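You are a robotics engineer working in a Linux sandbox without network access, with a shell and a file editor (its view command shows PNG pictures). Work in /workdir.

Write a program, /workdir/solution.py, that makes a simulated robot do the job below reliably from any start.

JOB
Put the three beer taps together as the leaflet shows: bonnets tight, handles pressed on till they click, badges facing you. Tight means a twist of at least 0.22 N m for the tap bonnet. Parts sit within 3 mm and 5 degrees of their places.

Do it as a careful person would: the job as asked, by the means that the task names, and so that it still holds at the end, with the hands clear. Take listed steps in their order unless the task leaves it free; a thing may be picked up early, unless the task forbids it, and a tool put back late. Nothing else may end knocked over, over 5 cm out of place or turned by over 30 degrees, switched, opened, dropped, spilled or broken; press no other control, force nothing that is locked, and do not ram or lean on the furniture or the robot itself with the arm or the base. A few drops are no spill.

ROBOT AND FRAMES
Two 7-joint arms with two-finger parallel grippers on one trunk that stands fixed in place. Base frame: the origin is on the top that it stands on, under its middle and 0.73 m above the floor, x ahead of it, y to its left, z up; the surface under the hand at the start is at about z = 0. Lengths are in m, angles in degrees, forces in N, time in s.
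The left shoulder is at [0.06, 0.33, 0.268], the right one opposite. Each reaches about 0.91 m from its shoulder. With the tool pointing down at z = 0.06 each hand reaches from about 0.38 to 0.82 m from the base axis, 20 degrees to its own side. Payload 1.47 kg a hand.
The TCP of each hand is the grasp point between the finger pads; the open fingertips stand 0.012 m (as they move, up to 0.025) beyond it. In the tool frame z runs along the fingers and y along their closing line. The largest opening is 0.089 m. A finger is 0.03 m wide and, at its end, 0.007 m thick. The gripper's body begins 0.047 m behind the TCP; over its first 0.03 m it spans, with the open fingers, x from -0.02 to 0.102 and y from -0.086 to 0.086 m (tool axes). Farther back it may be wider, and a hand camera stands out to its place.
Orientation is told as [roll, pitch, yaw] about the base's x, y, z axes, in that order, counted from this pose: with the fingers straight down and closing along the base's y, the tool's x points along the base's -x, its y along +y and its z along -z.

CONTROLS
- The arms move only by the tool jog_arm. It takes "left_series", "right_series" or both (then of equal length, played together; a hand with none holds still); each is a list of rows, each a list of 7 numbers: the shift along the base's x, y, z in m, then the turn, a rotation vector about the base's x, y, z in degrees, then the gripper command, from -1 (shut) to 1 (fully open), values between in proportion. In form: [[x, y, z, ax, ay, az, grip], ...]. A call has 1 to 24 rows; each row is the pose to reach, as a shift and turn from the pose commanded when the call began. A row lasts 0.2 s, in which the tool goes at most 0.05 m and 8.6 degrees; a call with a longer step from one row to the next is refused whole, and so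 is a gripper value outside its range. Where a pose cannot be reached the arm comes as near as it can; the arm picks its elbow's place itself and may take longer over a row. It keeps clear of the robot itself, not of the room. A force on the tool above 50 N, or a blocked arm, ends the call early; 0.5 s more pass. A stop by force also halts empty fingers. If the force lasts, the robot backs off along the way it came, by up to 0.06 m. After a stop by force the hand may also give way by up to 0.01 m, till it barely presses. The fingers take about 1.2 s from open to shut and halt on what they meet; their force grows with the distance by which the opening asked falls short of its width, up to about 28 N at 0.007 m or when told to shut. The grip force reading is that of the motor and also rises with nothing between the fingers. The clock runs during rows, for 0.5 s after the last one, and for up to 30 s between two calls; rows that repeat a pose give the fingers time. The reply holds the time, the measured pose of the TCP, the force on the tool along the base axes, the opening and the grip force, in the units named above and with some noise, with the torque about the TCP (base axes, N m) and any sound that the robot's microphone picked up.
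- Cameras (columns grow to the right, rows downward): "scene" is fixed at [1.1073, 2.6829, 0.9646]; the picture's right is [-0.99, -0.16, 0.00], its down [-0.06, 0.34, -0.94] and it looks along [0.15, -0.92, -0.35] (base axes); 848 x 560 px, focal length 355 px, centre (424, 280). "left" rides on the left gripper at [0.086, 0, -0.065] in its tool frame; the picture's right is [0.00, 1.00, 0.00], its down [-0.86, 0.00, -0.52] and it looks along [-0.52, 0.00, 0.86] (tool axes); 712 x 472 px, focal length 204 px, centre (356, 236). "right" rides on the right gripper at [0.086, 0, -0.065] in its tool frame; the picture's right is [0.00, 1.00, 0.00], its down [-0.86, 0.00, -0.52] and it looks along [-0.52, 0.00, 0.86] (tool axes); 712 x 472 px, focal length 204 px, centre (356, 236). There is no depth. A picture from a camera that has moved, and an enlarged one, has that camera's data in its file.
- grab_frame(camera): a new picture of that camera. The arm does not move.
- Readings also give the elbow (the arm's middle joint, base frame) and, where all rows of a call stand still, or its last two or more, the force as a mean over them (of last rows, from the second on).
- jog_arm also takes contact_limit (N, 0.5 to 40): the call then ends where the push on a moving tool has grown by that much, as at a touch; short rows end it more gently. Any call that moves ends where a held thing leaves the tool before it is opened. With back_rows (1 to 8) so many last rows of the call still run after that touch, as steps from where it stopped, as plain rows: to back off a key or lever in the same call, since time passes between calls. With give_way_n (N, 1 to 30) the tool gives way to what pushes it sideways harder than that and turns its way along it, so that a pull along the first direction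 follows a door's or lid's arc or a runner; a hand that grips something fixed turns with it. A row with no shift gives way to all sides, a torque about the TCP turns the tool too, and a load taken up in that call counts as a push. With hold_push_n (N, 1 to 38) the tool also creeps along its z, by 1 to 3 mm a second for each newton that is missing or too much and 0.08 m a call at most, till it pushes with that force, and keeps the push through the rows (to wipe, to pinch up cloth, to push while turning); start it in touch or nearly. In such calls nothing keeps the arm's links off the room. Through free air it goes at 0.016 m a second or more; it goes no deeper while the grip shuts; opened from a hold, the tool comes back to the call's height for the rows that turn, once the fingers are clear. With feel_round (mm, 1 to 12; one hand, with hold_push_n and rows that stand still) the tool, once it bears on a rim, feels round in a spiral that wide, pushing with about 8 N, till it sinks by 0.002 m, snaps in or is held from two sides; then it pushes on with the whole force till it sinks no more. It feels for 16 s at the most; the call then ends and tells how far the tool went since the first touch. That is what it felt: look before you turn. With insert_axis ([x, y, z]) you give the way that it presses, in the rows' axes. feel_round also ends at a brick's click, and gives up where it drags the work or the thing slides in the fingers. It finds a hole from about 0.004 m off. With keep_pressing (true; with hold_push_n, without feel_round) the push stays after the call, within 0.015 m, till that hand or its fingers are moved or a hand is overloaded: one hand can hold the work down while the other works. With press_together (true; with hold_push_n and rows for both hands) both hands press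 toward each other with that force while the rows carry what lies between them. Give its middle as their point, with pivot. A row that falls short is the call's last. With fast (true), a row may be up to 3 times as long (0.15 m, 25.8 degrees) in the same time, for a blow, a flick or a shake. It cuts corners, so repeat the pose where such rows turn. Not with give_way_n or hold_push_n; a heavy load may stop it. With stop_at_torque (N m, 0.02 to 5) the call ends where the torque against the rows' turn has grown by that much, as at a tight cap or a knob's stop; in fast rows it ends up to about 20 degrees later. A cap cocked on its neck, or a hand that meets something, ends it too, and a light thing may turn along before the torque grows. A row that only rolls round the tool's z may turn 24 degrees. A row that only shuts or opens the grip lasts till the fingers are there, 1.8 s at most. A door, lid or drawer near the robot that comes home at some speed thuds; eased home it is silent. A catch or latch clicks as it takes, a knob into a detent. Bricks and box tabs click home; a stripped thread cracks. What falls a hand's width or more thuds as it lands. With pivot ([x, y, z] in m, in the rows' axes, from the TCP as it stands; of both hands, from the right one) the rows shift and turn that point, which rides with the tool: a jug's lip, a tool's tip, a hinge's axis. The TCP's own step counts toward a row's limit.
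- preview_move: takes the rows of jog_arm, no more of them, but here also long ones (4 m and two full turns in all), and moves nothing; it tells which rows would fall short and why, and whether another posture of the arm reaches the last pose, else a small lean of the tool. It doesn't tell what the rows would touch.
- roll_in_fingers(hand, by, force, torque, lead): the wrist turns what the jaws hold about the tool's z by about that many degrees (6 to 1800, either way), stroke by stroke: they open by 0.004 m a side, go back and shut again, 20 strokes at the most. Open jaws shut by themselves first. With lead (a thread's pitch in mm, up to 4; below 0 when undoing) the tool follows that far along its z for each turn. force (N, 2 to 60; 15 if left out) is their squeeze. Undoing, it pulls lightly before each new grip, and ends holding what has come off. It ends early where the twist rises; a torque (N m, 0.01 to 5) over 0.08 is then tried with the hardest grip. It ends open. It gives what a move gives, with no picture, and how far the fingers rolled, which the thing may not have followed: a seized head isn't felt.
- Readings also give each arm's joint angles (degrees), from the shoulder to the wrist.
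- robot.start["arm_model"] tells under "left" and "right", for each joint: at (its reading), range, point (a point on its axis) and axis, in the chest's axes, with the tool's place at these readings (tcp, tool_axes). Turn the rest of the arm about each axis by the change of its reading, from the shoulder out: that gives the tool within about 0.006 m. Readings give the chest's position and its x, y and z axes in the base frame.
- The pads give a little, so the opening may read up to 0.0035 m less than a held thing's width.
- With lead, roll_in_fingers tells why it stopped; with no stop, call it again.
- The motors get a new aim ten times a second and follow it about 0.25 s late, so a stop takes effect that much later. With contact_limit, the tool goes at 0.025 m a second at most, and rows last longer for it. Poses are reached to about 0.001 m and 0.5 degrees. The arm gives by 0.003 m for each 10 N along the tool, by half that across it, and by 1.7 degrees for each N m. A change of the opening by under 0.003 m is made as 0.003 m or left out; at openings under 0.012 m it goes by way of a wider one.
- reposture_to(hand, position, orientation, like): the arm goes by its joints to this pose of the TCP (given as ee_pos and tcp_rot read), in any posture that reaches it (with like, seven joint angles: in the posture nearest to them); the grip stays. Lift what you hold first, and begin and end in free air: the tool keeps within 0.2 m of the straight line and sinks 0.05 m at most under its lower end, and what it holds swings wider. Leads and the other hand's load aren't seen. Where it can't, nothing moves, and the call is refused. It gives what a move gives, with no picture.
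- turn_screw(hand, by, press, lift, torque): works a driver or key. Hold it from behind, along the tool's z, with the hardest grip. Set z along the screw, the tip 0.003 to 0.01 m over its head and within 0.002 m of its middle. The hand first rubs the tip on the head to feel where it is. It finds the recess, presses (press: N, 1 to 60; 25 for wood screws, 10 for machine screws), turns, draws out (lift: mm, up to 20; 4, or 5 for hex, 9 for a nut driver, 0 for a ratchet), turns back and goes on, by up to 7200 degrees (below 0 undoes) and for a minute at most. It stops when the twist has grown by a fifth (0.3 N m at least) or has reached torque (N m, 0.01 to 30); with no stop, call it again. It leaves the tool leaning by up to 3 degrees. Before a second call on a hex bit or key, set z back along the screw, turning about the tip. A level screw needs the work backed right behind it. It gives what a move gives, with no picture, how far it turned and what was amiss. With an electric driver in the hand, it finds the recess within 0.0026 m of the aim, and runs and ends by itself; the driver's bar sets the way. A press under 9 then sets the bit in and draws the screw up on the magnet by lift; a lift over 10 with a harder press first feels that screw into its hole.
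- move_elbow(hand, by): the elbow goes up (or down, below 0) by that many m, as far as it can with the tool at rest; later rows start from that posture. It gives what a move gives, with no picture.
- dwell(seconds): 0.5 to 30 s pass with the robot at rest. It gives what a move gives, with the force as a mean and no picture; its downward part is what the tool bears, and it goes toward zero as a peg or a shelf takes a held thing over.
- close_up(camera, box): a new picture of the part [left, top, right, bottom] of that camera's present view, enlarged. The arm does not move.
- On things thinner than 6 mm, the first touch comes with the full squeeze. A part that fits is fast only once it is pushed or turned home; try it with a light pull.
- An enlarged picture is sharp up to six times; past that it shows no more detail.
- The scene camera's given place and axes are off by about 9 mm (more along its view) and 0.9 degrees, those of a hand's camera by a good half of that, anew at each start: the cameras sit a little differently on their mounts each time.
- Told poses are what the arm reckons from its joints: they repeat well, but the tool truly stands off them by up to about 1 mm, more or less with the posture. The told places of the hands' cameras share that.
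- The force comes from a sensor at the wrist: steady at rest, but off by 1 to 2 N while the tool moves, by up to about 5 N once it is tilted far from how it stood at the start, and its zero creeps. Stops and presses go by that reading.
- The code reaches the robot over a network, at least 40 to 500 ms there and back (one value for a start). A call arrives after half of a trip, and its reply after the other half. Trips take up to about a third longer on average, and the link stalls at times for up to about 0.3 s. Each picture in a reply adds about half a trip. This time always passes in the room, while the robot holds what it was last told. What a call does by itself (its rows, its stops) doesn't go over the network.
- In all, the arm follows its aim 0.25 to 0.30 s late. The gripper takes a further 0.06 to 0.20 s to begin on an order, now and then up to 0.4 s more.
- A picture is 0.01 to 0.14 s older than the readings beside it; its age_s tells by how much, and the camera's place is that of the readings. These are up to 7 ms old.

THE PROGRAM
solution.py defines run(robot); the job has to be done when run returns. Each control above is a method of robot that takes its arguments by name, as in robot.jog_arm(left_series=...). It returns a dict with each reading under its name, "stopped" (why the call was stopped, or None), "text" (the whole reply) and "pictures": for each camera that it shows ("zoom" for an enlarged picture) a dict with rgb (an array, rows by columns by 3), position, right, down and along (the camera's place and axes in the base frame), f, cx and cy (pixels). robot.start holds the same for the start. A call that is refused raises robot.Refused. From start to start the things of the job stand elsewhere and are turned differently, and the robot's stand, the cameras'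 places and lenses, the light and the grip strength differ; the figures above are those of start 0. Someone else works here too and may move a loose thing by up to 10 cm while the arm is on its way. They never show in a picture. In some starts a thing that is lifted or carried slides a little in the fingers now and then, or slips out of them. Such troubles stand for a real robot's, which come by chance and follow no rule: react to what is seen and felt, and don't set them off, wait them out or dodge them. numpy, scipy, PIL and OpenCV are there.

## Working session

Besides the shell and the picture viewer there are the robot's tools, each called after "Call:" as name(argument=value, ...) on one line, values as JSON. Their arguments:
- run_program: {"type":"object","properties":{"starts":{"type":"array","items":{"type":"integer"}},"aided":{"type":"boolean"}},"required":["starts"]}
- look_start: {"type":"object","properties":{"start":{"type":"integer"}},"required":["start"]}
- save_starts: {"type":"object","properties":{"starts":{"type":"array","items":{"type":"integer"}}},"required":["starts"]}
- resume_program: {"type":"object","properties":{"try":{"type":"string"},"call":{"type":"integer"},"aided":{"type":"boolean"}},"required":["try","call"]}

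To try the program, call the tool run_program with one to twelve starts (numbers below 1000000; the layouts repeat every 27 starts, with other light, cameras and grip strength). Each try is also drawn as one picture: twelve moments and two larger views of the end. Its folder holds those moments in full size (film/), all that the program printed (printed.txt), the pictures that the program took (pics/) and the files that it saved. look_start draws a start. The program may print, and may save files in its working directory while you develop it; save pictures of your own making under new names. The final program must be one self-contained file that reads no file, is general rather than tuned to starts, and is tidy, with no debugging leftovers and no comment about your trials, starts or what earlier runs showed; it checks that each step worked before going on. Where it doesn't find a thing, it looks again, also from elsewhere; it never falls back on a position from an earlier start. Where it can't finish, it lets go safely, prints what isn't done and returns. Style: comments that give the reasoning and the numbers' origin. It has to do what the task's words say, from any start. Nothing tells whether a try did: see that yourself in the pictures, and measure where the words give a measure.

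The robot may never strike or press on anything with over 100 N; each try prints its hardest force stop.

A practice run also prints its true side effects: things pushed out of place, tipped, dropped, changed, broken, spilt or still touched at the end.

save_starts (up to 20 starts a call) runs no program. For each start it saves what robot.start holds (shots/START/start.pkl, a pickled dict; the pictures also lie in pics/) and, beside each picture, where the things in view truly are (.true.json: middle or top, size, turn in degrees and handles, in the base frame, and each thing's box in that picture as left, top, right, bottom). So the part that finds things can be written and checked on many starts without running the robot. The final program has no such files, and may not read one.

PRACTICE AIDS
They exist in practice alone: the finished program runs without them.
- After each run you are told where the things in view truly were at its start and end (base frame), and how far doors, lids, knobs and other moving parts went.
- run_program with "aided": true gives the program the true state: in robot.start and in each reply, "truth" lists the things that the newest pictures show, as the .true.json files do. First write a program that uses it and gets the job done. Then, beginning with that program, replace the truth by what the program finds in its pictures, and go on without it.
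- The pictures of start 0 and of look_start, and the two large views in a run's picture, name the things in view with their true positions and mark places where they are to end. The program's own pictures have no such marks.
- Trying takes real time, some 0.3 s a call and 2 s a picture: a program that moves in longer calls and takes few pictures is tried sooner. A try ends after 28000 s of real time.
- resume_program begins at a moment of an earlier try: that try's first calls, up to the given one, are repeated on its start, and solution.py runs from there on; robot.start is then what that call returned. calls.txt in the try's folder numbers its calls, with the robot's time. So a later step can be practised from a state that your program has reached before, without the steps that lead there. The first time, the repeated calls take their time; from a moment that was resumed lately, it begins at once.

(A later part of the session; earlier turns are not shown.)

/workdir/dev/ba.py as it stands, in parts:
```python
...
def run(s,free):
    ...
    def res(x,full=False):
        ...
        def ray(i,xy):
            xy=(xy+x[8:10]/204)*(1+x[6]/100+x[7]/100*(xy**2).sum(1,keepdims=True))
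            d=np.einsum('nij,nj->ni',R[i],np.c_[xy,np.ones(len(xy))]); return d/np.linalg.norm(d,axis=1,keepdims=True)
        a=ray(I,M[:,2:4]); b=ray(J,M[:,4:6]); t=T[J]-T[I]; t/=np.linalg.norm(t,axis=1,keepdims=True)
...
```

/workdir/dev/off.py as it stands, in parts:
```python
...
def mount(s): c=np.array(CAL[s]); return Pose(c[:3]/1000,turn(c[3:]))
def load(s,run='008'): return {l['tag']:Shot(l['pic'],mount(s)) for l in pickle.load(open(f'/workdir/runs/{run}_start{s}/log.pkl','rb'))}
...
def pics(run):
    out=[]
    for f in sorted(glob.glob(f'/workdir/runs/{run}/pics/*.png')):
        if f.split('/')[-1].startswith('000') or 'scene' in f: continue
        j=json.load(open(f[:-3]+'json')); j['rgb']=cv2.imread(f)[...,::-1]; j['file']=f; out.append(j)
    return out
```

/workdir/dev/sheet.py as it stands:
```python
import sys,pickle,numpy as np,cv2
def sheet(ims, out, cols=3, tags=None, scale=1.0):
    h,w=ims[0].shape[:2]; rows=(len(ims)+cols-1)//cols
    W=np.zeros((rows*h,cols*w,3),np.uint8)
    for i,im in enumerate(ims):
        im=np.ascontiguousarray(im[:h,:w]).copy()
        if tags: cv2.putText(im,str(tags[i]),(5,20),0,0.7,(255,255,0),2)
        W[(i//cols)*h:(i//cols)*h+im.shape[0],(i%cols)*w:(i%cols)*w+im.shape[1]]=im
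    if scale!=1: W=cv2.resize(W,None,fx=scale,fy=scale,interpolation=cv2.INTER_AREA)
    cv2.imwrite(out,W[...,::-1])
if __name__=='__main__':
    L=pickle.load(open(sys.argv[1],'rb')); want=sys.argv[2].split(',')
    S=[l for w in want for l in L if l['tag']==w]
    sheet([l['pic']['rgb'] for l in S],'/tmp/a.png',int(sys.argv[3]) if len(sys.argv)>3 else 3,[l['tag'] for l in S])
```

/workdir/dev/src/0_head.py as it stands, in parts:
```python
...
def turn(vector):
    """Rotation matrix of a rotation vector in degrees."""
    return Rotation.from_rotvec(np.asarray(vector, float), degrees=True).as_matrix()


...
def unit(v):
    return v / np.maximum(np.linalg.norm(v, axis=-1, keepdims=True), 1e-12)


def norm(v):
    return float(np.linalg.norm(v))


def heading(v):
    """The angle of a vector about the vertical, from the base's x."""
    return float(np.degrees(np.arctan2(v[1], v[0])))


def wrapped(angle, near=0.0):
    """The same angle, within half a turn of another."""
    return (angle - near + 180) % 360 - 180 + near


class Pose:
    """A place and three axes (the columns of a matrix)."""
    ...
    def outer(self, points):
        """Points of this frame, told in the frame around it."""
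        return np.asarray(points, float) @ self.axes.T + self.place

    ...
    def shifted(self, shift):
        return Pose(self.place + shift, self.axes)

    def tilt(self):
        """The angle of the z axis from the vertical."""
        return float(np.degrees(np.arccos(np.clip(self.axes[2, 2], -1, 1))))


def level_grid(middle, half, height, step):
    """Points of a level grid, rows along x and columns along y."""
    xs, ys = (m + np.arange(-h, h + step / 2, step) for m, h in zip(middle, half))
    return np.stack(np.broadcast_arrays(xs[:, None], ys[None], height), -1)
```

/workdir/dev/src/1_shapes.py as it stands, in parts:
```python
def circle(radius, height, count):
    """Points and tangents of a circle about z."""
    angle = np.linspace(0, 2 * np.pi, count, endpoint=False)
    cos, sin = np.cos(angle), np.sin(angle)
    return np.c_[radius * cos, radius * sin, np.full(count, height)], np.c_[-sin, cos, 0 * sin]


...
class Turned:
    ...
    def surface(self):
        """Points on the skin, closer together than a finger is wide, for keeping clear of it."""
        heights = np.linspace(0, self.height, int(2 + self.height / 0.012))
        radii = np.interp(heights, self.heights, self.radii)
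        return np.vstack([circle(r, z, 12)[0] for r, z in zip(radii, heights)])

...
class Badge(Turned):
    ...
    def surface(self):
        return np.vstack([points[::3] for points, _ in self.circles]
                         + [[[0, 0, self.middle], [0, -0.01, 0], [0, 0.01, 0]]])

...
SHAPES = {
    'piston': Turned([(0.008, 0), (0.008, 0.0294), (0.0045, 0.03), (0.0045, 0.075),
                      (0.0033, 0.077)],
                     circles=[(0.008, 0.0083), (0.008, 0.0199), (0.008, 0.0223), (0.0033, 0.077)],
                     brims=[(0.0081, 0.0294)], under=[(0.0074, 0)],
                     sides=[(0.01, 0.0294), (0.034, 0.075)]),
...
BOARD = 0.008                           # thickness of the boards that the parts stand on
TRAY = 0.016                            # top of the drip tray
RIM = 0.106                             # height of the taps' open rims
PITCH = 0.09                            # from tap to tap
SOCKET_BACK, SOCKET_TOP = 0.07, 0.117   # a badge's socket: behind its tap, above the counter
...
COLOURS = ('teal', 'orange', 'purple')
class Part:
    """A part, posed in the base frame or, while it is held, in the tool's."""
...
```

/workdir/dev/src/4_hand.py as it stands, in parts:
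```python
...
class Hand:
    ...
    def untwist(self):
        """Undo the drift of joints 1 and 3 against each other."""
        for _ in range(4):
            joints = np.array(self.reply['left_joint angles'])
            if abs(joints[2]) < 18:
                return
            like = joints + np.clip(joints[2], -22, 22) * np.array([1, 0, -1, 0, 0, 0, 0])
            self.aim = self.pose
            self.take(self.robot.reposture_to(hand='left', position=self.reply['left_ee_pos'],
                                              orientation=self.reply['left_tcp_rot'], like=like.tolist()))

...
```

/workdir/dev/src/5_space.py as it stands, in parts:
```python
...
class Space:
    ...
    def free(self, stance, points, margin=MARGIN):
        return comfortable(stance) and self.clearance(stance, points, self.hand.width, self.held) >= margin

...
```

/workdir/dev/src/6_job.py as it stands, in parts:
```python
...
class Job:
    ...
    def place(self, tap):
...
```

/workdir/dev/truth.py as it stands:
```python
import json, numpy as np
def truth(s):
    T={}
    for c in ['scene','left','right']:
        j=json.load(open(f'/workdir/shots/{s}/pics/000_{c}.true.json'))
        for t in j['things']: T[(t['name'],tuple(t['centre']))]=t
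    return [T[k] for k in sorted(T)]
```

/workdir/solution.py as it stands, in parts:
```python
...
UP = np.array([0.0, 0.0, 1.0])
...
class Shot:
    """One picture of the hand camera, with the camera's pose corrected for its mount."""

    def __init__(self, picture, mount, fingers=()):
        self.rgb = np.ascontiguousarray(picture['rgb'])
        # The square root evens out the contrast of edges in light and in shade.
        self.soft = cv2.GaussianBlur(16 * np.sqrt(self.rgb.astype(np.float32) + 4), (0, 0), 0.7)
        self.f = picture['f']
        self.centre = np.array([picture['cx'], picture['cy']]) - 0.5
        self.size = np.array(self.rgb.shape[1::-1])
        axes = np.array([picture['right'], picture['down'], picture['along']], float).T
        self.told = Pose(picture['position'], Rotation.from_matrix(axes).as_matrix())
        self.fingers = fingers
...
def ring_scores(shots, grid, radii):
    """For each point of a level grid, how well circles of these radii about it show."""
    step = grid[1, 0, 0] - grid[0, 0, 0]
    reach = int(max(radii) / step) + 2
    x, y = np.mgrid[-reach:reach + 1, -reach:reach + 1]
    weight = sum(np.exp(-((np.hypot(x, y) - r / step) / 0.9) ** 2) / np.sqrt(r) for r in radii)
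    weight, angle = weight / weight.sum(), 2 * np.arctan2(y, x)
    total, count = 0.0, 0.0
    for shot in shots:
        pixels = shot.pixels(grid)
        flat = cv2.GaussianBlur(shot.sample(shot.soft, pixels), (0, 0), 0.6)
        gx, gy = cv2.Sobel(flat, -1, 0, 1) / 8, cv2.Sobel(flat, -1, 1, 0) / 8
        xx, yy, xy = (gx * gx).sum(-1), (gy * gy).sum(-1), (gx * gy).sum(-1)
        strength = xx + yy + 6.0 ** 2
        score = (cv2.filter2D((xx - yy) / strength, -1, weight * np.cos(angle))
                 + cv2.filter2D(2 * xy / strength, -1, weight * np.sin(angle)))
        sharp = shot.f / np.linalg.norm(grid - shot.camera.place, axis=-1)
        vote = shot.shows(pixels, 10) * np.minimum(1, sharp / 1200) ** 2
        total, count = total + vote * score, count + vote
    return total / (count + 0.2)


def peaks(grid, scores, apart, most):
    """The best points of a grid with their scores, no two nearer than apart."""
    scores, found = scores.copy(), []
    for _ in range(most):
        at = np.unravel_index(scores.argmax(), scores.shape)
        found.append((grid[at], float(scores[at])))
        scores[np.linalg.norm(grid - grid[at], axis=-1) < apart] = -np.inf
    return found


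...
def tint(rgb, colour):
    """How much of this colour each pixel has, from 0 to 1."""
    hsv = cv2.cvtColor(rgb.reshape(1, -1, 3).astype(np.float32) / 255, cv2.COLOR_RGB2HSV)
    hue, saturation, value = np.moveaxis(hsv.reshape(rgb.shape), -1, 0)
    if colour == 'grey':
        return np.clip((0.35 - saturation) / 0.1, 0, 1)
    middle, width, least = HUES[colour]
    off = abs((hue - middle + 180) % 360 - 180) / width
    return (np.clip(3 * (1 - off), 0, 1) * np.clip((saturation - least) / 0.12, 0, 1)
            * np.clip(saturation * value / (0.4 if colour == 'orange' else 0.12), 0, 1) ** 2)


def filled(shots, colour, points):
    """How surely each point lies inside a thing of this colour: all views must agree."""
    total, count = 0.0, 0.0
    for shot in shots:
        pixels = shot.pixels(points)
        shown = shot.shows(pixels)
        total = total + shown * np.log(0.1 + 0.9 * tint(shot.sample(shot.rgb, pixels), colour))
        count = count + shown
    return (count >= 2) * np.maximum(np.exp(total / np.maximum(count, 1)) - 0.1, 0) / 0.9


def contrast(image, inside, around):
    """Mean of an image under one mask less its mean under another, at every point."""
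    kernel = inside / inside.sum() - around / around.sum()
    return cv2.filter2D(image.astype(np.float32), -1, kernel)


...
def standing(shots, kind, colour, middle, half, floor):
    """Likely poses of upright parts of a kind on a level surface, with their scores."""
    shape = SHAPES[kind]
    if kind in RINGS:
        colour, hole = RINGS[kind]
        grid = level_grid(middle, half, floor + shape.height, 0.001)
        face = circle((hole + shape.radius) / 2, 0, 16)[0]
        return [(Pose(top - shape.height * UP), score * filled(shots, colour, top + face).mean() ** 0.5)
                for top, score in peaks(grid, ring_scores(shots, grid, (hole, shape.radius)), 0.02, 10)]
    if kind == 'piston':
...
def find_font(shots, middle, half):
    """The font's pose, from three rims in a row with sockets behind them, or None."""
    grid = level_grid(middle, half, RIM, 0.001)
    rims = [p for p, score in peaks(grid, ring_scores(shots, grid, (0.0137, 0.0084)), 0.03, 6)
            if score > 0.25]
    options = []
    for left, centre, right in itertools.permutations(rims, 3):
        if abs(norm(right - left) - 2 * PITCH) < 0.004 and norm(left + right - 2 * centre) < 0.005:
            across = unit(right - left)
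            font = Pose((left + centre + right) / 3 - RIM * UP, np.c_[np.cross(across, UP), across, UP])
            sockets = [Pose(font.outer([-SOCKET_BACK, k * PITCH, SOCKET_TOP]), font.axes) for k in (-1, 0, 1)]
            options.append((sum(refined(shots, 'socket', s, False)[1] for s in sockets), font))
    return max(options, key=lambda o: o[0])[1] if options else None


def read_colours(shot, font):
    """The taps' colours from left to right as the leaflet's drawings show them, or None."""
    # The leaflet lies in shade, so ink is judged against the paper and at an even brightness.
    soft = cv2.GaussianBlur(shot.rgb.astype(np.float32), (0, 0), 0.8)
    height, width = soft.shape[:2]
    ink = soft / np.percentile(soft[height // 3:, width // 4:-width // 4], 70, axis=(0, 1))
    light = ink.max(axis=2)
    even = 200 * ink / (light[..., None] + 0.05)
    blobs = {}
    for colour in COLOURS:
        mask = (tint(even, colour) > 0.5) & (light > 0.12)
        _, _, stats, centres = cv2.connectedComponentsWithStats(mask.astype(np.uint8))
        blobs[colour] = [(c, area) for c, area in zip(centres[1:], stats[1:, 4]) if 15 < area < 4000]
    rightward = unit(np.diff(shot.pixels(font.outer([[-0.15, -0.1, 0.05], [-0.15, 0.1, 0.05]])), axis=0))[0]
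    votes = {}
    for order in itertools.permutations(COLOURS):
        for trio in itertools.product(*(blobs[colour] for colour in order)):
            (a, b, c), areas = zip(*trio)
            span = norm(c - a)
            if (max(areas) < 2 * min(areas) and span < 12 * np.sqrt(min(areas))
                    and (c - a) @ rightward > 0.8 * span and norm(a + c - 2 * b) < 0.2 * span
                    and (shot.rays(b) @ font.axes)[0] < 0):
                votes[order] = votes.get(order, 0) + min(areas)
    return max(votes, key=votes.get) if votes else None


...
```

View /tmp/a.png

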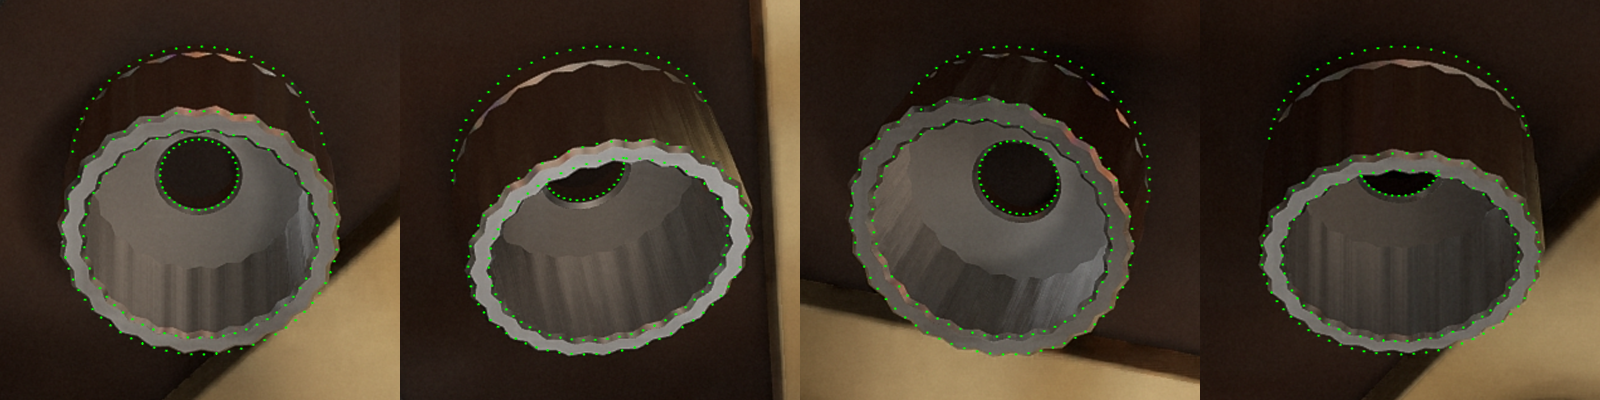

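```bash
cd /workdir; cat > dev/src/2_vision.py <<'E'


# ------------------------------------------------------------------------------------------------
# Measuring in pictures
# ------------------------------------------------------------------------------------------------

class Shot:
    """One picture of the hand camera, with the camera's pose corrected for its mount.

    fingers holds the corners of boxes round the fingers, whose part of the picture is left out.
    """

    def __init__(self, picture, mount, fingers=()):
        self.rgb = np.ascontiguousarray(picture['rgb'])
        # The square root evens out the contrast of edges in light and in shade.
        self.soft = cv2.GaussianBlur(16 * np.sqrt(self.rgb.astype(np.float32) + 4), (0, 0), 0.7)
        self.f = picture['f']
        # The told centre counts from the first pixel's corner, OpenCV from its middle.
        self.centre = np.array([picture['cx'], picture['cy']]) - 0.5
        self.size = np.array(self.rgb.shape[1::-1])
        axes = np.array([picture['right'], picture['down'], picture['along']], float).T
        self.told = Pose(picture['position'], Rotation.from_matrix(axes).as_matrix())
        self.fingers = fingers
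        self.correct(mount)

    def correct(self, mount):
        self.camera = self.told @ mount
        self.hidden = self.covered(self.fingers)

    def covered(self, things):
        """A mask of the pixels that these things, each a cloud of points, take up."""
        mask = np.zeros(self.rgb.shape[:2], np.uint8)
        for points in things:
            outline = np.clip(self.pixels(points), -2e4, 2e4).astype(np.int32)
            cv2.fillConvexPoly(mask, cv2.convexHull(outline), 1)
        return mask

    def pixels(self, points):
        inner = self.camera.inner(points)
        return self.centre + self.f * inner[..., :2] / np.maximum(inner[..., 2:], 1e-3)

    def rays(self, pixels):
        flat = (np.asarray(pixels, float) - self.centre) / self.f
        return unit(np.concatenate([flat, np.ones_like(flat[..., :1])], -1)) @ self.camera.axes.T

    def scale(self, points):
        """Pixels to the metre at these points."""
        return self.f / np.linalg.norm(points - self.camera.place, axis=-1)

    def shows(self, pixels, margin=3):
        inside = ((pixels > margin) & (pixels < self.size - 1 - margin)).all(axis=-1)
        return inside & (self.sample(self.hidden, pixels) == 0)

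    def edges(self, shape, pose):
        """A shape's edges in view: the points on it, their pixels and the edges' directions."""
        points, tangents = shape.edges(pose.inner(self.camera.place))
        pixels = self.pixels(pose.outer(points))
        return points, pixels, unit(self.pixels(pose.outer(points + 1e-4 * tangents)) - pixels)

    @staticmethod
    def sample(image, pixels):
        pixels = np.atleast_2d(pixels).astype(np.float32)
        if pixels.ndim == 2:
            return Shot.sample(image, pixels[None])[0]
        return cv2.remap(image, pixels[..., 0], pixels[..., 1], cv2.INTER_LINEAR,
                         borderMode=cv2.BORDER_REPLICATE)


def find_mount(shots):
    """The camera's true pose in its told frame.

    The camera sits some 5 mm and half a degree off its told place, far more than the parts' fits
    allow. The right correction is the one with which the rays to a mark seen in two pictures meet.
    """
    sift = cv2.SIFT_create(3000, contrastThreshold=0.015, enable_precise_upscale=True)
    marks = []
    for shot in shots:
        keys, looks = sift.detectAndCompute(cv2.cvtColor(shot.rgb, cv2.COLOR_RGB2GRAY), None)
        flat = (np.array([key.pt for key in keys]) - shot.centre) / shot.f
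        marks.append((unit(np.c_[flat, np.ones(len(flat))]), looks))
    pairs = []
    for i, j in itertools.combinations(range(len(shots)), 2):
        if norm(shots[i].told.place - shots[j].told.place) > 0.03:
            for best, second in cv2.BFMatcher().knnMatch(marks[i][1], marks[j][1], k=2):
                if best.distance < 0.72 * second.distance:  # the usual test for a unique match
                    pairs.append([i, j, *marks[i][0][best.queryIdx], *marks[j][0][best.trainIdx]])
    pairs = np.array(pairs)
    # The fingers ride with the camera, so their marks stay put in the picture and tell nothing.
    pairs = pairs[np.linalg.norm(pairs[:, 2:5] - pairs[:, 5:8], axis=1) > 0.02]
    first, second = pairs[:, :2].astype(int).T
    told_axes = np.array([shot.told.axes for shot in shots])
    told_eyes = np.array([shot.told.place for shot in shots])
    focal = np.array([shot.f for shot in shots])
    to_pixels = np.sqrt(2) / np.hypot(1 / focal[first], 1 / focal[second])

    def misses(x):
        """By how many pixels the rays pass each other, for a shift in mm and a turn."""
        axes, eyes = told_axes @ turn(x[3:]), told_eyes + told_axes @ x[:3] / 1000
        a = np.einsum('nij,nj->ni', axes[first], pairs[:, 2:5])
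        b = np.einsum('nij,nj->ni', axes[second], pairs[:, 5:8])
        base = unit(eyes[second] - eyes[first])
        spread = (np.cross(base, a) ** 2 + np.cross(base, b) ** 2).sum(axis=1)
        return to_pixels * (np.cross(a, b) * base).sum(axis=1) / np.sqrt(spread)

    def fitted(x):
        for scale in (2, 1, 0.5):
            x = least_squares(misses, x, loss='cauchy', f_scale=scale, max_nfev=30).x
        return x

    # False matches make local minima, so the fit starts from 6 mm to either side as well.
    x = min(map(fitted, np.vstack([np.zeros(6), 6 * np.eye(3, 6), -6 * np.eye(3, 6)])),
            key=lambda x: np.log1p(np.minimum(misses(x) ** 2, 9)).sum())
    return Pose(x[:3] / 1000, turn(x[3:]))


def grain(image, faint):
    """Each pixel's edge as cosine and sine of twice its normal's angle, so that light to dark
    and dark to light count alike. Slopes well under faint count for little, all others as 1."""
    down, right = cv2.Sobel(image, -1, 0, 1) / 8, cv2.Sobel(image, -1, 1, 0) / 8
    dd, rr, dr = (down * down).sum(-1), (right * right).sum(-1), (down * right).sum(-1)
    return np.dstack([dd - rr, 2 * dr]) / (dd + rr + faint ** 2)[..., None]


def ring_scores(shots, grid, radii):
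    """For each point of a level grid, how well circles of these radii about it show."""
    step = grid[1, 0, 0] - grid[0, 0, 0]
    reach = int(max(radii) / step) + 2
    x, y = np.mgrid[-reach:reach + 1, -reach:reach + 1]
    weight = sum(np.exp(-((np.hypot(x, y) - r / step) / 0.9) ** 2) / np.sqrt(r) for r in radii)
    weight, angle = weight / weight.sum(), 2 * np.arctan2(y, x)
    total, count = 0.0, 0.0
    for shot in shots:
        pixels = shot.pixels(grid)
        edges = grain(cv2.GaussianBlur(shot.sample(shot.soft, pixels), (0, 0), 0.6), 6)
        score = (cv2.filter2D(edges[..., 0], -1, weight * np.cos(angle))
                 + cv2.filter2D(edges[..., 1], -1, weight * np.sin(angle)))
        # A view counts in full once it has more than a pixel for each millimetre.
        vote = shot.shows(pixels, 10) * np.minimum(1, shot.scale(grid) / 1200) ** 2
        total, count = total + vote * score, count + vote
    return total / (count + 0.2)


def peaks(grid, scores, apart, most):
    """The best points of a grid with their scores, no two nearer than apart."""
    scores, found = scores.copy(), []
    for _ in range(most):
        at = np.unravel_index(scores.argmax(), scores.shape)
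        found.append((grid[at], float(scores[at])))
        scores[np.linalg.norm(grid - grid[at], axis=-1) < apart] = -np.inf
    return found


def nearest_edges(shot, pixels, along, span):
    """Look across each expected edge for the real one: its pixels, normals, and if it is there."""
    normals = along[:, ::-1] * [-1, 1]
    offsets = np.arange(-np.ceil(span) - 1, np.ceil(span) + 1.1, 0.5)
    across = pixels[:, None] + offsets[:, None] * normals[:, None]
    profile = sum(shot.sample(shot.soft, across + k * along[:, None]) for k in (-1, 0, 1)) / 3
    slope = np.linalg.norm(profile[:, 2:] - profile[:, :-2], axis=2)
    left, mid, right = slope[:, :-2], slope[:, 1:-1], slope[:, 2:]
    offsets = offsets[2:-2]
    # Of the slope's crests the strong and near one wins; a parabola places it between samples.
    merit = np.sqrt(mid) * np.exp(-0.5 * (offsets / span) ** 2) * (mid >= left) * (mid > right)
    best = np.arange(len(merit)), merit.argmax(axis=1)
    bend = np.minimum(left[best] - 2 * mid[best] + right[best], -1e-6)
    offset = offsets[best[1]] + 0.25 * (left[best] - right[best]) / bend
    # A slope of 4 levels a pixel stands out from the cameras' grain.
    return pixels + offset[:, None] * normals, normals, merit[best] > np.sqrt(4)


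def fit_edges(shots, shape, posed, spread, reaches):
    """Fit a shape to the edges in the pictures; gives its pose and the share of edges that fit.

    posed makes a pose from some numbers, and spread tells how far from 0 each is likely to lie.
    Edges are looked for within each of the reaches in turn, so the fit goes from coarse to fine.
    """
    spread = np.array(spread, float)
    x, support = np.zeros(len(spread)), 0.0
    for reach in reaches:
        pose, found, total = posed(x * spread), [], 0
        for shot in shots:
            points, pixels, along = shot.edges(shape, pose)
            span = max(1.5, reach * shot.scale(pose.place))
            edge, normals, there = nearest_edges(shot, pixels, along, span)
            shown = shot.shows(pixels, 6)
            good = shown & there
            total += shown.sum()
            found.append((shot, points[good], edge[good], normals[good], span / 4))

        def misses(x):
            pose = posed(x * spread)
            return np.concatenate([((shot.pixels(pose.outer(points)) - edge) * normals).sum(1) / fit
                                   for shot, points, edge, normals, fit in found])

        def softened(x):
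            """Far misses are other edges, so their pull fades (a Cauchy loss)."""
            miss = misses(x)
            return np.r_[np.sign(miss) * np.sqrt(np.log1p(miss ** 2)), x]

        x = least_squares(softened, x, max_nfev=12).x
        support = (abs(misses(x)) < 1.5).sum() / max(total, 1)
    return posed(x * spread), float(support)
E
cat > dev/src/3_find.py <<'E'


# ------------------------------------------------------------------------------------------------
# Finding the font and the parts that stand ready
# ------------------------------------------------------------------------------------------------

# Middle hue and half width in degrees, and the saturation from which the colour counts. They are
# the parts' own colours, widened for the cameras' colour cast.
HUES = {'teal': (170, 30, 0.2), 'orange': (24, 17, 0.36), 'purple': (292, 30, 0.25),
        'red': (4, 11, 0.5), 'brass': (39, 12, 0.48)}

# Parts known by their ring-shaped top: its colour and the radius of its hole.
RINGS = {'seal': ('red', 0.005), 'collar': ('brass', 0.005), 'bonnet': ('grey', 0.0053)}

# Least score of a likely place, and least share of the edges, for a part to count as found. A
# real part shows 45 % of its edges and more (the rest mirror or melt into what is behind them).
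LEAST_SCORE = {'piston': 0.12, 'seal': 0.2, 'collar': 0.2, 'bonnet': 0.3, 'handle': 0.2,
               'badge': 0.2}
LEAST_SUPPORT = 0.38

# How far to look for edges, step by step, when a place is known roughly and when it is known well.
ROUGH = 0.004, 0.002, 0.0012, 0.0007
FINE = 0.0015, 0.001, 0.0007


def tint(rgb, colour):
    """How much of this colour each pixel has, from 0 to 1."""
    hsv = cv2.cvtColor(rgb.reshape(1, -1, 3).astype(np.float32) / 255, cv2.COLOR_RGB2HSV)
    hue, saturation, value = np.moveaxis(hsv.reshape(rgb.shape), -1, 0)
    if colour == 'grey':
        return np.clip((0.35 - saturation) / 0.1, 0, 1)
    middle, width, least = HUES[colour]
    off = abs(wrapped(hue - middle)) / width
    # The brown counter has the hue of orange, so orange must be vivid as well.
    vivid = saturation * value / (0.4 if colour == 'orange' else 0.12)
    return (np.clip(3 * (1 - off), 0, 1) * np.clip((saturation - least) / 0.12, 0, 1)
            * np.clip(vivid, 0, 1) ** 2)


def filled(shots, colour, points):
    """How surely each point lies inside a thing of this colour: all views must agree."""
    total, count = 0.0, 0.0
    for shot in shots:
        pixels = shot.pixels(points)
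        shown = shot.shows(pixels)
        total = total + shown * np.log(0.1 + 0.9 * tint(shot.sample(shot.rgb, pixels), colour))
        count = count + shown
    return (count >= 2) * np.maximum(np.exp(total / np.maximum(count, 1)) - 0.1, 0) / 0.9


def contrast(image, inside, around):
    """Mean of an image under one mask less its mean under another, at every point."""
    kernel = inside / inside.sum() - around / around.sum()
    return cv2.filter2D(image.astype(np.float32), -1, kernel)


def standing(shots, kind, colour, middle, half, floor):
    """Likely poses of upright parts of a kind on a level surface, with their scores."""
    shape = SHAPES[kind]
    if kind in RINGS:
        colour, hole = RINGS[kind]
        grid = level_grid(middle, half, floor + shape.height, 0.001)
        face = circle((hole + shape.radius) / 2, 0, 16)[0]
        tops = peaks(grid, ring_scores(shots, grid, (hole, shape.radius)), 0.02, 10)
        return [(Pose(top - shape.height * UP),
                 score * np.sqrt(filled(shots, colour, top + face).mean())) for top, score in tops]
    if kind == 'piston':
        # The end of the stem, right above the shoulder of the body.
        grid = level_grid(middle, half, floor, 0.001)
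        scores = (ring_scores(shots, grid + shape.height * UP, (0.0035,))
                  + ring_scores(shots, grid + 0.0295 * UP, (shape.radius,))) / 2
        return [(Pose(foot), score) for foot, score in peaks(grid, scores, 0.01, 12)]
    # A handle and a badge share their colour. Cut level at the badge's middle and near the top,
    # the one is a disc and the other a bar, each with nothing round it.
    grid = level_grid(middle, half, floor, 0.002)
    x, y = np.mgrid[-24:25, -24:25] * 0.002
    waist, top = (filled(shots, colour, grid + z * UP) for z in (0.049, 0.074))
    if kind == 'handle':
        r = np.hypot(x, y)
        scores = (contrast(waist, r < 0.009, (r > 0.016) & (r < 0.028))
                  + contrast(top, r < 0.011, (r > 0.014) & (r < 0.022))) / 2
        return [(Pose(foot), score) for foot, score in peaks(grid, scores, 0.05, 2)]
    found = []
    for yaw in range(-90, 90, 4):
        axes = turn(yaw * UP)
        deep, wide = (abs(x * axes[0, k] + y * axes[1, k]) for k in (0, 1))
        scores = 0.0
        for cut, half_width in ((waist, 0.028), (top, 0.015)):
            near = (deep < 0.014) & (wide < half_width + 0.012)
            apart = (deep > 0.007) | (wide > half_width + 0.003)
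            scores = scores + contrast(cut, (deep < 0.004) & (wide < half_width), near & apart) / 2
        found += [(Pose(foot, axes), score) for foot, score in peaks(grid, scores, 0.05, 2)]
    found.sort(key=lambda f: -f[1])
    return found[:1] + [f for f in found if norm(f[0].place - found[0][0].place) > 0.05][:1]


def refined(shots, kind, pose, reaches=ROUGH):
    """An upright thing's pose fitted to its edges, and the share of them that is there."""
    return fit_edges(shots, SHAPES[kind],
                     lambda x: Pose(pose.place + x[:3], turn(x[3] * UP) @ pose.axes),
                     [0.003, 0.003, 0.003, 4], reaches)


def find_parts(shots, kind, colour, middle, half, floors):
    """The upright parts of a kind in an area: one of each colour, else up to three."""
    found = []
    for floor in floors:
        for pose, score in standing(shots, kind, colour, middle, half, floor):
            if score > LEAST_SCORE[kind]:
                pose, support = refined(shots, kind, pose, ROUGH if colour else FINE)
                if support > LEAST_SUPPORT and abs(pose.place[2] - floor) < 0.005:
                    found.append((support * score, pose))
    parts = []
    for _, pose in sorted(found, key=lambda f: -f[0]):
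        if all(norm(pose.place - part.pose.place) > 0.012 for part in parts):
            parts.append(Part(kind, colour, pose))
    return parts[:1 if colour else 3]


def find_font(shots, middle, half):
    """The font's pose, from three rims in a row with sockets behind them, or None."""
    grid = level_grid(middle, half, RIM, 0.001)
    rings = peaks(grid, ring_scores(shots, grid, (0.0137, 0.0084)), 0.03, 6)
    options = []
    for left, centre, right in itertools.permutations([p for p, s in rings if s > 0.25], 3):
        if abs(norm(right - left) - 2 * PITCH) < 0.004 and norm(left + right - 2 * centre) < 0.005:
            across = unit(right - left)
            font = Pose((left + centre + right) / 3 - RIM * UP,
                        np.c_[np.cross(across, UP), across, UP])
            sockets = [font @ Pose([-SOCKET_BACK, y, SOCKET_TOP]) for y in (-PITCH, 0, PITCH)]
            options.append((sum(refined(shots, 'socket', s, FINE)[1] for s in sockets), font))
    return max(options, key=lambda o: o[0])[1] if options else None


def read_colours(shot, font):
    """The taps' colours from left to right as the leaflet's drawings show them, or None."""
    # The leaflet lies in shade, so ink is judged against the paper and at an even brightness.
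    soft = cv2.GaussianBlur(shot.rgb.astype(np.float32), (0, 0), 0.8)
    height, width = soft.shape[:2]
    ink = soft / np.percentile(soft[height // 3:, width // 4:-width // 4], 70, axis=(0, 1))
    light = ink.max(axis=2)
    even = 200 * ink / (light[..., None] + 0.05)
    blobs = {}
    for colour in COLOURS:
        mask = (tint(even, colour) > 0.5) & (light > 0.12)
        _, _, stats, centres = cv2.connectedComponentsWithStats(mask.astype(np.uint8))
        blobs[colour] = [(c, area) for c, area in zip(centres, stats[:, 4]) if 15 < area < 4000]
    left, right = shot.pixels(font.outer([[-0.15, -0.1, 0.05], [-0.15, 0.1, 0.05]]))
    votes = {}
    # A drawing of the taps has three blobs of like size, evenly spaced in a row behind the font.
    for order in itertools.permutations(COLOURS):
        for trio in itertools.product(*(blobs[colour] for colour in order)):
            (a, b, c), areas = zip(*trio)
            span = norm(c - a)
            if (max(areas) < 2 * min(areas) and span < 12 * np.sqrt(min(areas))
                    and (c - a) @ unit(right - left) > 0.8 * span
                    and norm(a + c - 2 * b) < 0.2 * span and (shot.rays(b) @ font.axes)[0] < 0):
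                votes[order] = votes.get(order, 0) + min(areas)
    return max(votes, key=votes.get) if votes else None


def printed(shot, pose):
    """Whether the face of a badge on its x side bears the print.

    The print has a thin white ring near the rim, over 20 grey levels lighter than the ground on
    either side of it; the back is plain to within the picture's grain.
    """
    rings = [circle(r, 0.004, 60)[0][:, [2, 0, 1]] + SHAPES['badge'].middle * UP
             for r in np.arange(0.023, 0.0286, 0.0003)]
    pixels = shot.pixels(pose.outer(rings))
    light = shot.sample(shot.rgb, pixels).min(axis=2).astype(float)
    light = light[:, shot.shows(pixels).all(axis=0)]
    ridge = light[4:-4] - np.maximum(light[:-8], light[8:])
    print('   print', light.shape[1], light.shape[1] and np.median(ridge.max(axis=0)))  #dbg
    return light.shape[1] >= 15 and np.median(ridge.max(axis=0)) > 8


# ------------------------------------------------------------------------------------------------
# Finding a part that has fallen or been moved
# ------------------------------------------------------------------------------------------------

def changes(before, after, grid, known):
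    """How much each point of a level grid differs between two rounds of the same views.

    known holds clouds of points round things that are known to have come or gone. Shadows and
    reflections change in some views only, so the median over the views is taken.
    """
    cuts = []
    for old, new in zip(before, after):
        # Each is laid on the grid by its own pose, as the arm repeats a pose to half a degree only.
        then, now = old.pixels(grid), new.pixels(grid)
        change = np.linalg.norm(old.sample(old.soft, then) - new.sample(new.soft, now), axis=2)
        explained = cv2.dilate(new.covered(known), np.ones((5, 5), np.uint8))
        counts = old.shows(then) & new.shows(now) & (new.sample(explained, now) == 0)
        # Averaged over about the size of the smallest part.
        total, share = (cv2.GaussianBlur(a.astype(np.float32), (0, 0), 2.5)
                        for a in (change * counts, counts))
        cuts.append(np.ma.array(total / np.maximum(share, 0.5), mask=share < 0.3))
    cuts = np.ma.array(cuts)
    return np.ma.median(cuts, axis=0).filled(0) * (cuts.count(axis=0) >= 2)


def flat_edges(shots, grid):
    """Where the counter shows an edge from above: of a board, a peg, the tray, or its own."""
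    cuts = []
    for shot in shots:
        pixels = shot.pixels(grid)
        cuts.append(np.ma.array(shot.sample(shot.soft, pixels),
                                mask=np.dstack([~shot.shows(pixels)] * 3)))
    # The median wipes out what is tall, which shows at another place in each view.
    plan = cv2.GaussianBlur(np.ma.median(np.ma.array(cuts), axis=0).filled(0), (0, 0), 1)
    # The wood's grain stays under 15 levels from cell to cell; a board's edge has 40 and more.
    steps = cv2.morphologyEx(plan, cv2.MORPH_GRADIENT, np.ones((3, 3)))
    return np.linalg.norm(steps, axis=2) > 25


def resting_poses(kind):
    """The ways a part can rest, each with its middle above the origin and touching z = 0."""
    shape = SHAPES[kind]
    options = [np.eye(3)] + [turn([180, 0, 0])] * (kind == 'bonnet')
    # A seal and a collar are the same both ways up. The end of a long part moves far with its
    # heading, so that is tried in finer steps.
    headings = range(0, 180 if kind in ('seal', 'collar') else 360, 6 if shape.height > 0.03 else 12)
    # On its side a handle rests on its foot and on its thick end, 3 degrees off level.
    options += [turn(h * UP) @ turn([0, 87 if kind == 'handle' else 90, 0]) for h in headings]
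    return [Pose(-axes[:, 2] * shape.height / 2 * [1, 1, 0] - (shape.surface() @ axes[2]).min() * UP,
                 axes) for axes in options]


def find_fallen(shots, kind, spot):
    """The pose of a part that rests in any way near a spot, and the share of its edges there."""
    shape = SHAPES[kind]
    grid = level_grid(spot, [0.014 + 0.3 * shape.height] * 2, 0, 0.002).reshape(-1, 3)
    # Edges are smeared over 1 mm so that none is missed between the points of the grid.
    fields = [cv2.GaussianBlur(grain(shot.soft, 2), (0, 0), 0.001 * shot.scale(spot))
              for shot in shots]
    likely = []
    for rest, floor in itertools.product(resting_poses(kind), (0, BOARD, TRAY)):
        pose, total, count = rest.shifted(floor * UP), 0.0, 0
        for shot, field in zip(shots, fields):
            points, _, along = (a[::3] for a in shot.edges(shape, pose.shifted(spot * [1, 1, 0])))
            wanted = np.c_[along[:, 0] ** 2 - along[:, 1] ** 2, -2 * along[:, 0] * along[:, 1]]
            seen = shot.sample(field, shot.pixels(grid[:, None] + pose.outer(points)))
            total, count = total + np.einsum('gpk,pk->g', seen, wanted), count + len(points)
        # Dividing by the root favours neither poses with few edges in view nor those with many.
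        likely.append((total.max() / np.sqrt(count), pose.shifted(grid[total.argmax()])))
    found = []
    for _, pose in sorted(likely, key=lambda option: -option[0])[:10]:
        middle = pose.outer(shape.height / 2 * UP)

        def posed(x):
            swing = turn(x[3:])
            return Pose(middle + x[:3] + swing @ (pose.place - middle), swing @ pose.axes)

        # It may lean on an edge, so the tilt is free. The bonnet's flutes are 1 mm deep.
        pose, support = fit_edges(shots, shape, posed, [0.004] * 3 + [12] * 3,
                                  (0.004, 0.003, 0.002, 0.0013, 0.001))
        count = sum(len(shot.edges(shape, pose)[0]) for shot in shots)
        found.append((support * count ** 0.25, support, pose))
    print('   fallen', [('%.2f' % m, '%.2f' % s, int(p.tilt()), int(heading(p.axes[:, 2]))) for m, s, p in sorted(found, key=lambda f: -f[0])])  #dbg
    _, support, pose = max(found, key=lambda f: f[0])
    return pose, support
E
cat > /tmp/p5.py <<'E'
exec(open('/workdir/dev/off.py').read())
M=Pose(np.array([-1.75, -1.05, -3.09])/1000,turn([0.16, 0.26, 0.27]))
P=pics('027_start7'); S=[Shot(p,M) for p in P[2:6]]
for kind in ('bonnet','collar','handle','piston','seal'):
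    t=time.time(); pose,s=find_fallen(S[:3],kind,np.array([0.255,0.45,0.012])); print(kind,pose.place,pose.tilt(),s,time.time()-t)
E
python3 /tmp/p5.py
```

```text
   fallen [('3.17', '0.65', 178, -150), ('3.15', '0.65', 178, -153), ('3.08', '0.64', 178, -144), ('2.35', '0.56', 1, 23), ('2.22', '0.53', 1, 38), ('1.56', '0.33', 89, -175), ('1.36', '0.32', 90, 99), ('1.25', '0.27', 95, -177), ('1.18', '0.28', 89, 108), ('1.11', '0.24', 77, -99)]
bonnet [0.249 0.456 0.022] 178.26779777590446 0.6545454545454545 0.8966076374053955
   fallen [('1.38', '0.33', 71, 36), ('1.32', '0.32', 68, 49), ('1.28', '0.33', 84, 101), ('1.23', '0.30', 73, 33), ('1.22', '0.29', 2, -48), ('1.17', '0.28', 9, 149), ('1.17', '0.28', 62, 66), ('1.14', '0.28', 16, 115), ('1.04', '0.25', 65, 47), ('0.97', '0.24', 76, 22)]
collar [0.243 0.447 0.018] 71.75770423512148 0.33221476510067116 0.6639888286590576
   fallen [('1.96', '0.41', 92, -177), ('1.80', '0.38', 86, 178), ('1.80', '0.40', 90, -6), ('1.67', '0.36', 84, 171), ('1.67', '0.38', 79, -1), ('1.62', '0.36', 96, -1), ('1.60', '0.36', 82, -2), ('1.60', '0.36', 86, -4), ('1.36', '0.30', 96, -10), ('1.16', '0.26', 86, 6)]
handle [0.307 0.423 0.013] 92.68077532844758 0.41471571906354515 3.315887451171875
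   fallen [('1.31', '0.26', 95, -110), ('1.28', '0.26', 97, -172), ('1.27', '0.25', 100, -116), ('1.25', '0.25', 101, -116), ('1.13', '0.23', 101, -109), ('1.04', '0.22', 93, 0), ('0.96', '0.20', 91, 1), ('0.91', '0.18', 97, 178), ('0.69', '0.14', 108, 177), ('0.68', '0.14', 109, 177)]
piston [0.25  0.463 0.018] 95.10771078574024 0.26148409893992935 3.9016191959381104
   fallen [('1.42', '0.34', 69, 49), ('1.32', '0.32', 13, -141), ('1.31', '0.31', 7, 101), ('1.26', '0.31', 85, 42), ('1.25', '0.30', 6, 91), ('1.23', '0.29', 72, 37), ('1.23', '0.30', 68, 69), ('1.17', '0.28', 69, 43), ('1.09', '0.26', 60, 54), ('1.05', '0.26', 74, 83)]
seal [0.245 0.449 0.02 ] 69.21994638022197 0.33980582524271846 0.629723310470581
```

```bash
cd /workdir; cat > /tmp/p6.py <<'E'
import glob,re,numpy as np,collections,pickle
np.set_printoptions(precision=2,suppress=True,linewidth=200)
D=collections.defaultdict(list)
for f in sorted(glob.glob('runs/02[346]_start*/printed.txt')):
    kind=None
    for l in open(f):
        if l.startswith('====='): kind=l.split()[1]
        if l.startswith(('check','stem')):
            v=np.array(re.search(r'\[(.*?)\]',l).group(1).split(),float); D[l.split()[0]+' '+kind].append([*v,float(l.split()[-1])])
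        if l.startswith('seated'):
            D['seated '+kind].append([*np.array(re.search(r'\[(.*?)\]',l).group(1).split(),float),0])
for k in sorted(D): v=np.array(D[k]); print(k,len(v),'mean',v.mean(0),'min',v.min(0),'max',v.max(0))
print([pickle.load(open(f'shots/{s}/start.pkl','rb'))['right_ee_pos'] for s in range(0,20,3)])
print([pickle.load(open(f'shots/{s}/start.pkl','rb'))['left_ee_pos'] for s in range(0,20,3)])
E
python3 /tmp/p6.py; cat /tmp/t12.py | head -60
```

```text
check badge 39 mean [0.01 0.17 0.8  0.65] min [-1.12 -1.04 -1.31  0.23] max [2.27 0.84 1.86 0.84]
check bonnet 45 mean [-0.29 -0.27  0.89  0.74] min [-1.9  -1.54 -0.04  0.61] max [1.01 0.89 1.78 0.82]
check collar 39 mean [0.47 0.12 0.98 0.81] min [-0.24 -0.87  0.15  0.77] max [0.96 0.68 1.72 0.85]
check handle 39 mean [0.22 0.26 1.69 0.7 ] min [-1.1  -1.12  0.73  0.47] max [1.09 1.71 2.41 0.84]
check seal 51 mean [0.46 0.24 0.28 0.78] min [-1.38 -1.04 -0.75  0.7 ] max [1.52 0.92 5.66 0.82]
seated badge 39 mean [0.2  0.35 1.06 0.  ] min [-0.6  -0.64 -1.34  0.  ] max [0.71 1.05 7.87 0.  ]
seated bonnet 45 mean [ 0.03 -0.09 -1.29  0.  ] min [-0.6  -0.97 -2.48  0.  ] max [0.66 0.82 0.23 0.  ]
seated collar 39 mean [0.03 0.32 0.33 0.  ] min [-0.55 -0.32 -0.66  0.  ] max [0.87 0.84 1.19 0.  ]
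seated handle 39 mean [0.74 0.66 1.75 0.  ] min [-0.17 -3.52 -1.    0.  ] max [ 2.26  2.26 13.21  0.  ]
seated piston 51 mean [0.41 0.05 0.14 0.  ] min [-1.99 -0.77 -0.94  0.  ] max [1.45 1.14 1.07 0.  ]
seated seal 51 mean [-0.08  0.17 -0.93  0.  ] min [-2.52 -0.78 -3.28  0.  ] max [0.57 0.72 0.81 0.  ]
stem bonnet 45 mean [ 0.06  0.14 46.92  0.92] min [-0.98 -0.71 45.98  0.84] max [ 0.91  1.01 47.76  0.99]
stem collar 39 mean [ 0.22  0.1  47.02  0.91] min [-1.04 -0.8  46.23  0.8 ] max [ 1.27  1.09 47.77  1.  ]
stem piston 50 mean [ 0.01  0.2  46.95  0.91] min [-1.21 -0.7  45.84  0.79] max [ 1.32  1.24 48.48  1.  ]
stem seal 51 mean [ 0.34  0.25 47.04  0.9 ] min [-1.19 -0.87 46.09  0.66] max [ 1.67  1.24 48.73  0.98]
[[0.3841, 0.0742, 0.3706], [0.3874, 0.057, 0.3505], [0.317, 0.0453, 0.3795], [0.3899, 0.0331, 0.3612], [0.3873, 0.0605, 0.3279], [0.4621, 0.0231, 0.3611], [0.4627, 0.0081, 0.3471]]
[[0.0687, 0.7303, 0.3662], [0.068, 0.7302, 0.3968], [0.0683, 0.7304, 0.3669], [0.0685, 0.7306, 0.3001], [0.0684, 0.7305, 0.3786], [0.0689, 0.7304, 0.398], [0.0681, 0.7302, 0.3027]]
exec(open('/workdir/dev/off.py').read())
# dry run of the planner with a fake hand and true places
class Fake:
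    def __init__(s): s.stance=s.pose=Stance([.3,.8,.3],-240); s.width=.03; s.camera=Pose([.0862,0,-.0653]); s.n=0
    def go(s,g,step=0): s.stance=s.pose=g; s.n+=1
    def untwist(s): pass
for st in (3,5,7,16):
    V=None
    job=Job.__new__(Job); job.hand=h=Fake(); job.space=sp=Space(h); job.font=font=Pose([.26,.64,0]); sp.fixed=font_surface(font); job.front_yaw=-180
    for t in truth(st):
        k=[k for k in FITS if k in t['name']]
        if k: sp.loose.append(Part(k[0],None,Pose([*t['centre'][:2],.008],turn((t['yaw']-90)*UP))))
    t0=time.time(); out=[]
    for kind in FITS:
        for i,p in enumerate(sorted([p for p in sp.loose if p.kind==kind],key=lambda p:-norm(p.pose.place[:2]-SHOULDER[:2]))):
            h.width=FITS[kind].opening; g=job.grasps(p)[0]; h.n=0
            v=sp.viewpoint(p.pose.outer(SHAPES[kind].height/2*UP),g.yaw,g.lean,.19,.07); sp.travel(v); v=sp.viewpoint(p.pose.outer(SHAPES[kind].height/2*UP),g.yaw,g.lean); sp.travel(v)
            sp.travel(g.shifted(-(SHAPES[kind].height - FITS[kind].grip_height + 0.018) * g.axes[:, 2]))
            cl=sp.clearance(g,sp.obstacles(but=p),h.width)
            sp.loose.remove(p); sp.held=Part(kind,None,g.inverse()@p.pose); h.width=FITS[kind].width; h.go(g.shifted(.03*UP))
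            m=np.array([.19 if kind=='badge' else .26,.55+.09*i,{'piston':.106,'badge':.117}.get(kind,.153)])
            sp.travel(job.placing(m+.016*UP)); sp.held=None; sp.mounted.append(Part(kind,None,Pose([*m[:2],.106+FITS[kind].seat]))); h.go(h.stance.shifted(.06*UP))
            out.append('%s %.0f/%.0f/%.0f c%.0f n%d'%(kind[:3],g.yaw,g.lean,v.lean,cl*1000,h.n))
    print(st,out,'%.1f'%(time.time()-t0))
```

```bash
cd /workdir; for f in runs/02[346]_start*/printed.txt; do awk -v f=$f '/^check seal/{n=split($0,a,/[][]/); split(a[2],b," "); if (b[3]>1.5) print f, NR, $0} /^check badge/{ if ($NF<0.55) print f,NR,$0} /^check handle/{ if ($NF<0.55) print f,NR,$0}' $f; done; f=runs/024_start1/printed.txt; grep -h -B14 "^check seal.*5.66" runs/02[346]_start*/printed.txt | cut -c1-170;  grep -h -B12 "^check badge.*0.23$" runs/02[346]_start*/printed.txt | cut -c1-170
```

```text
runs/024_start1/printed.txt 232 check handle [ 0.46 -0.13  1.53] 0.52
runs/026_start12/printed.txt 267 check badge [-1.12 -1.04 -1.31] 0.23
runs/026_start4/printed.txt 98 check seal [ 0.26 -0.16  5.66] 0.79
runs/026_start4/printed.txt 227 check handle [-1.1   1.19  2.36] 0.47
runs/026_start8/printed.txt 279 check badge [-0.04  0.76  1.05] 0.50
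runs/026_start9/printed.txt 270 check badge [2.27 0.1  0.66] 0.44
   press [ 0.4  0.1 -8.9] [-0.6 -0.7 14.3] False None
   press [ -0.4  -0.4 -13.5] [ 0.5 -0.1 11.7] False None
   press [  0.1   0.2 -14.3] [-0.9 -0.9 15.4] False None
   press [ -0.4   0.1 -19. ] [-0.1 -0.8 12.2] False None
   press [ -0.2  -0.1 -19.8] [-2.  -0.8 15.5] False None
   press [ -0.6  -0.4 -24.7] [ 0.4 -0.1 12.2] False None
   press [ -0.3  -0.2 -26.1] [-1.5 -0.4 15.5] False None
   press [  0.   -0.6 -29.9] [-1.   0.  12.3] False None
   press [  0.    0.1 -32.1] [-0.5 -2.5 16.4] False None
   press [ -0.4  -0.3 -35.3] [ 0.4 -0.2 12.1] False None
   press [ -0.1   0.  -36.6] [-1.8 -1.  15.5] False None
   press [ -0.2  -0.1 -40.9] [-0.5 -0.5 13.5] False None
seated at [-0.53  0.08 -2.93]
stem [-0.33  0.21 47.26] 0.88
check seal [ 0.26 -0.16  5.66] 0.79
clicked True
seated at [-0.17  0.37  0.26]
check handle [-0.03 -0.1   1.8 ] 0.73
===== badge left 1009.8
located badge teal [351.6  725.82   8.54] moved [ 0.02 -0.38 -0.83] 0.73
last look badge [0.01 0.   0.  ] 0.77
grip badge yaw -73 lean 0 [ 0.2  -0.12  0.08] 0.0079 27.7 [0.2 0.2 0.7] elbow [0.1321, 0.432, 0.538] [-55.5, 14.6, 1.8, 122.5, -0.3, 42.7, 52.9]
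held badge shift [ 0.74  0.19 -0.82] [-0.    0.36  0.  ] 0.68 0.0079
     truth-minus-belief [0.05 0.13 0.06] tilt 0
down badge depth 16.1 of 16.7 [-0.3  0.2  3. ] None
   press [ 0.6  0.7 -0.1] [-1.2 -2.   9.4] False None
seated at [0.66 0.36 0.54]
check badge [-1.12 -1.04 -1.31] 0.23
```

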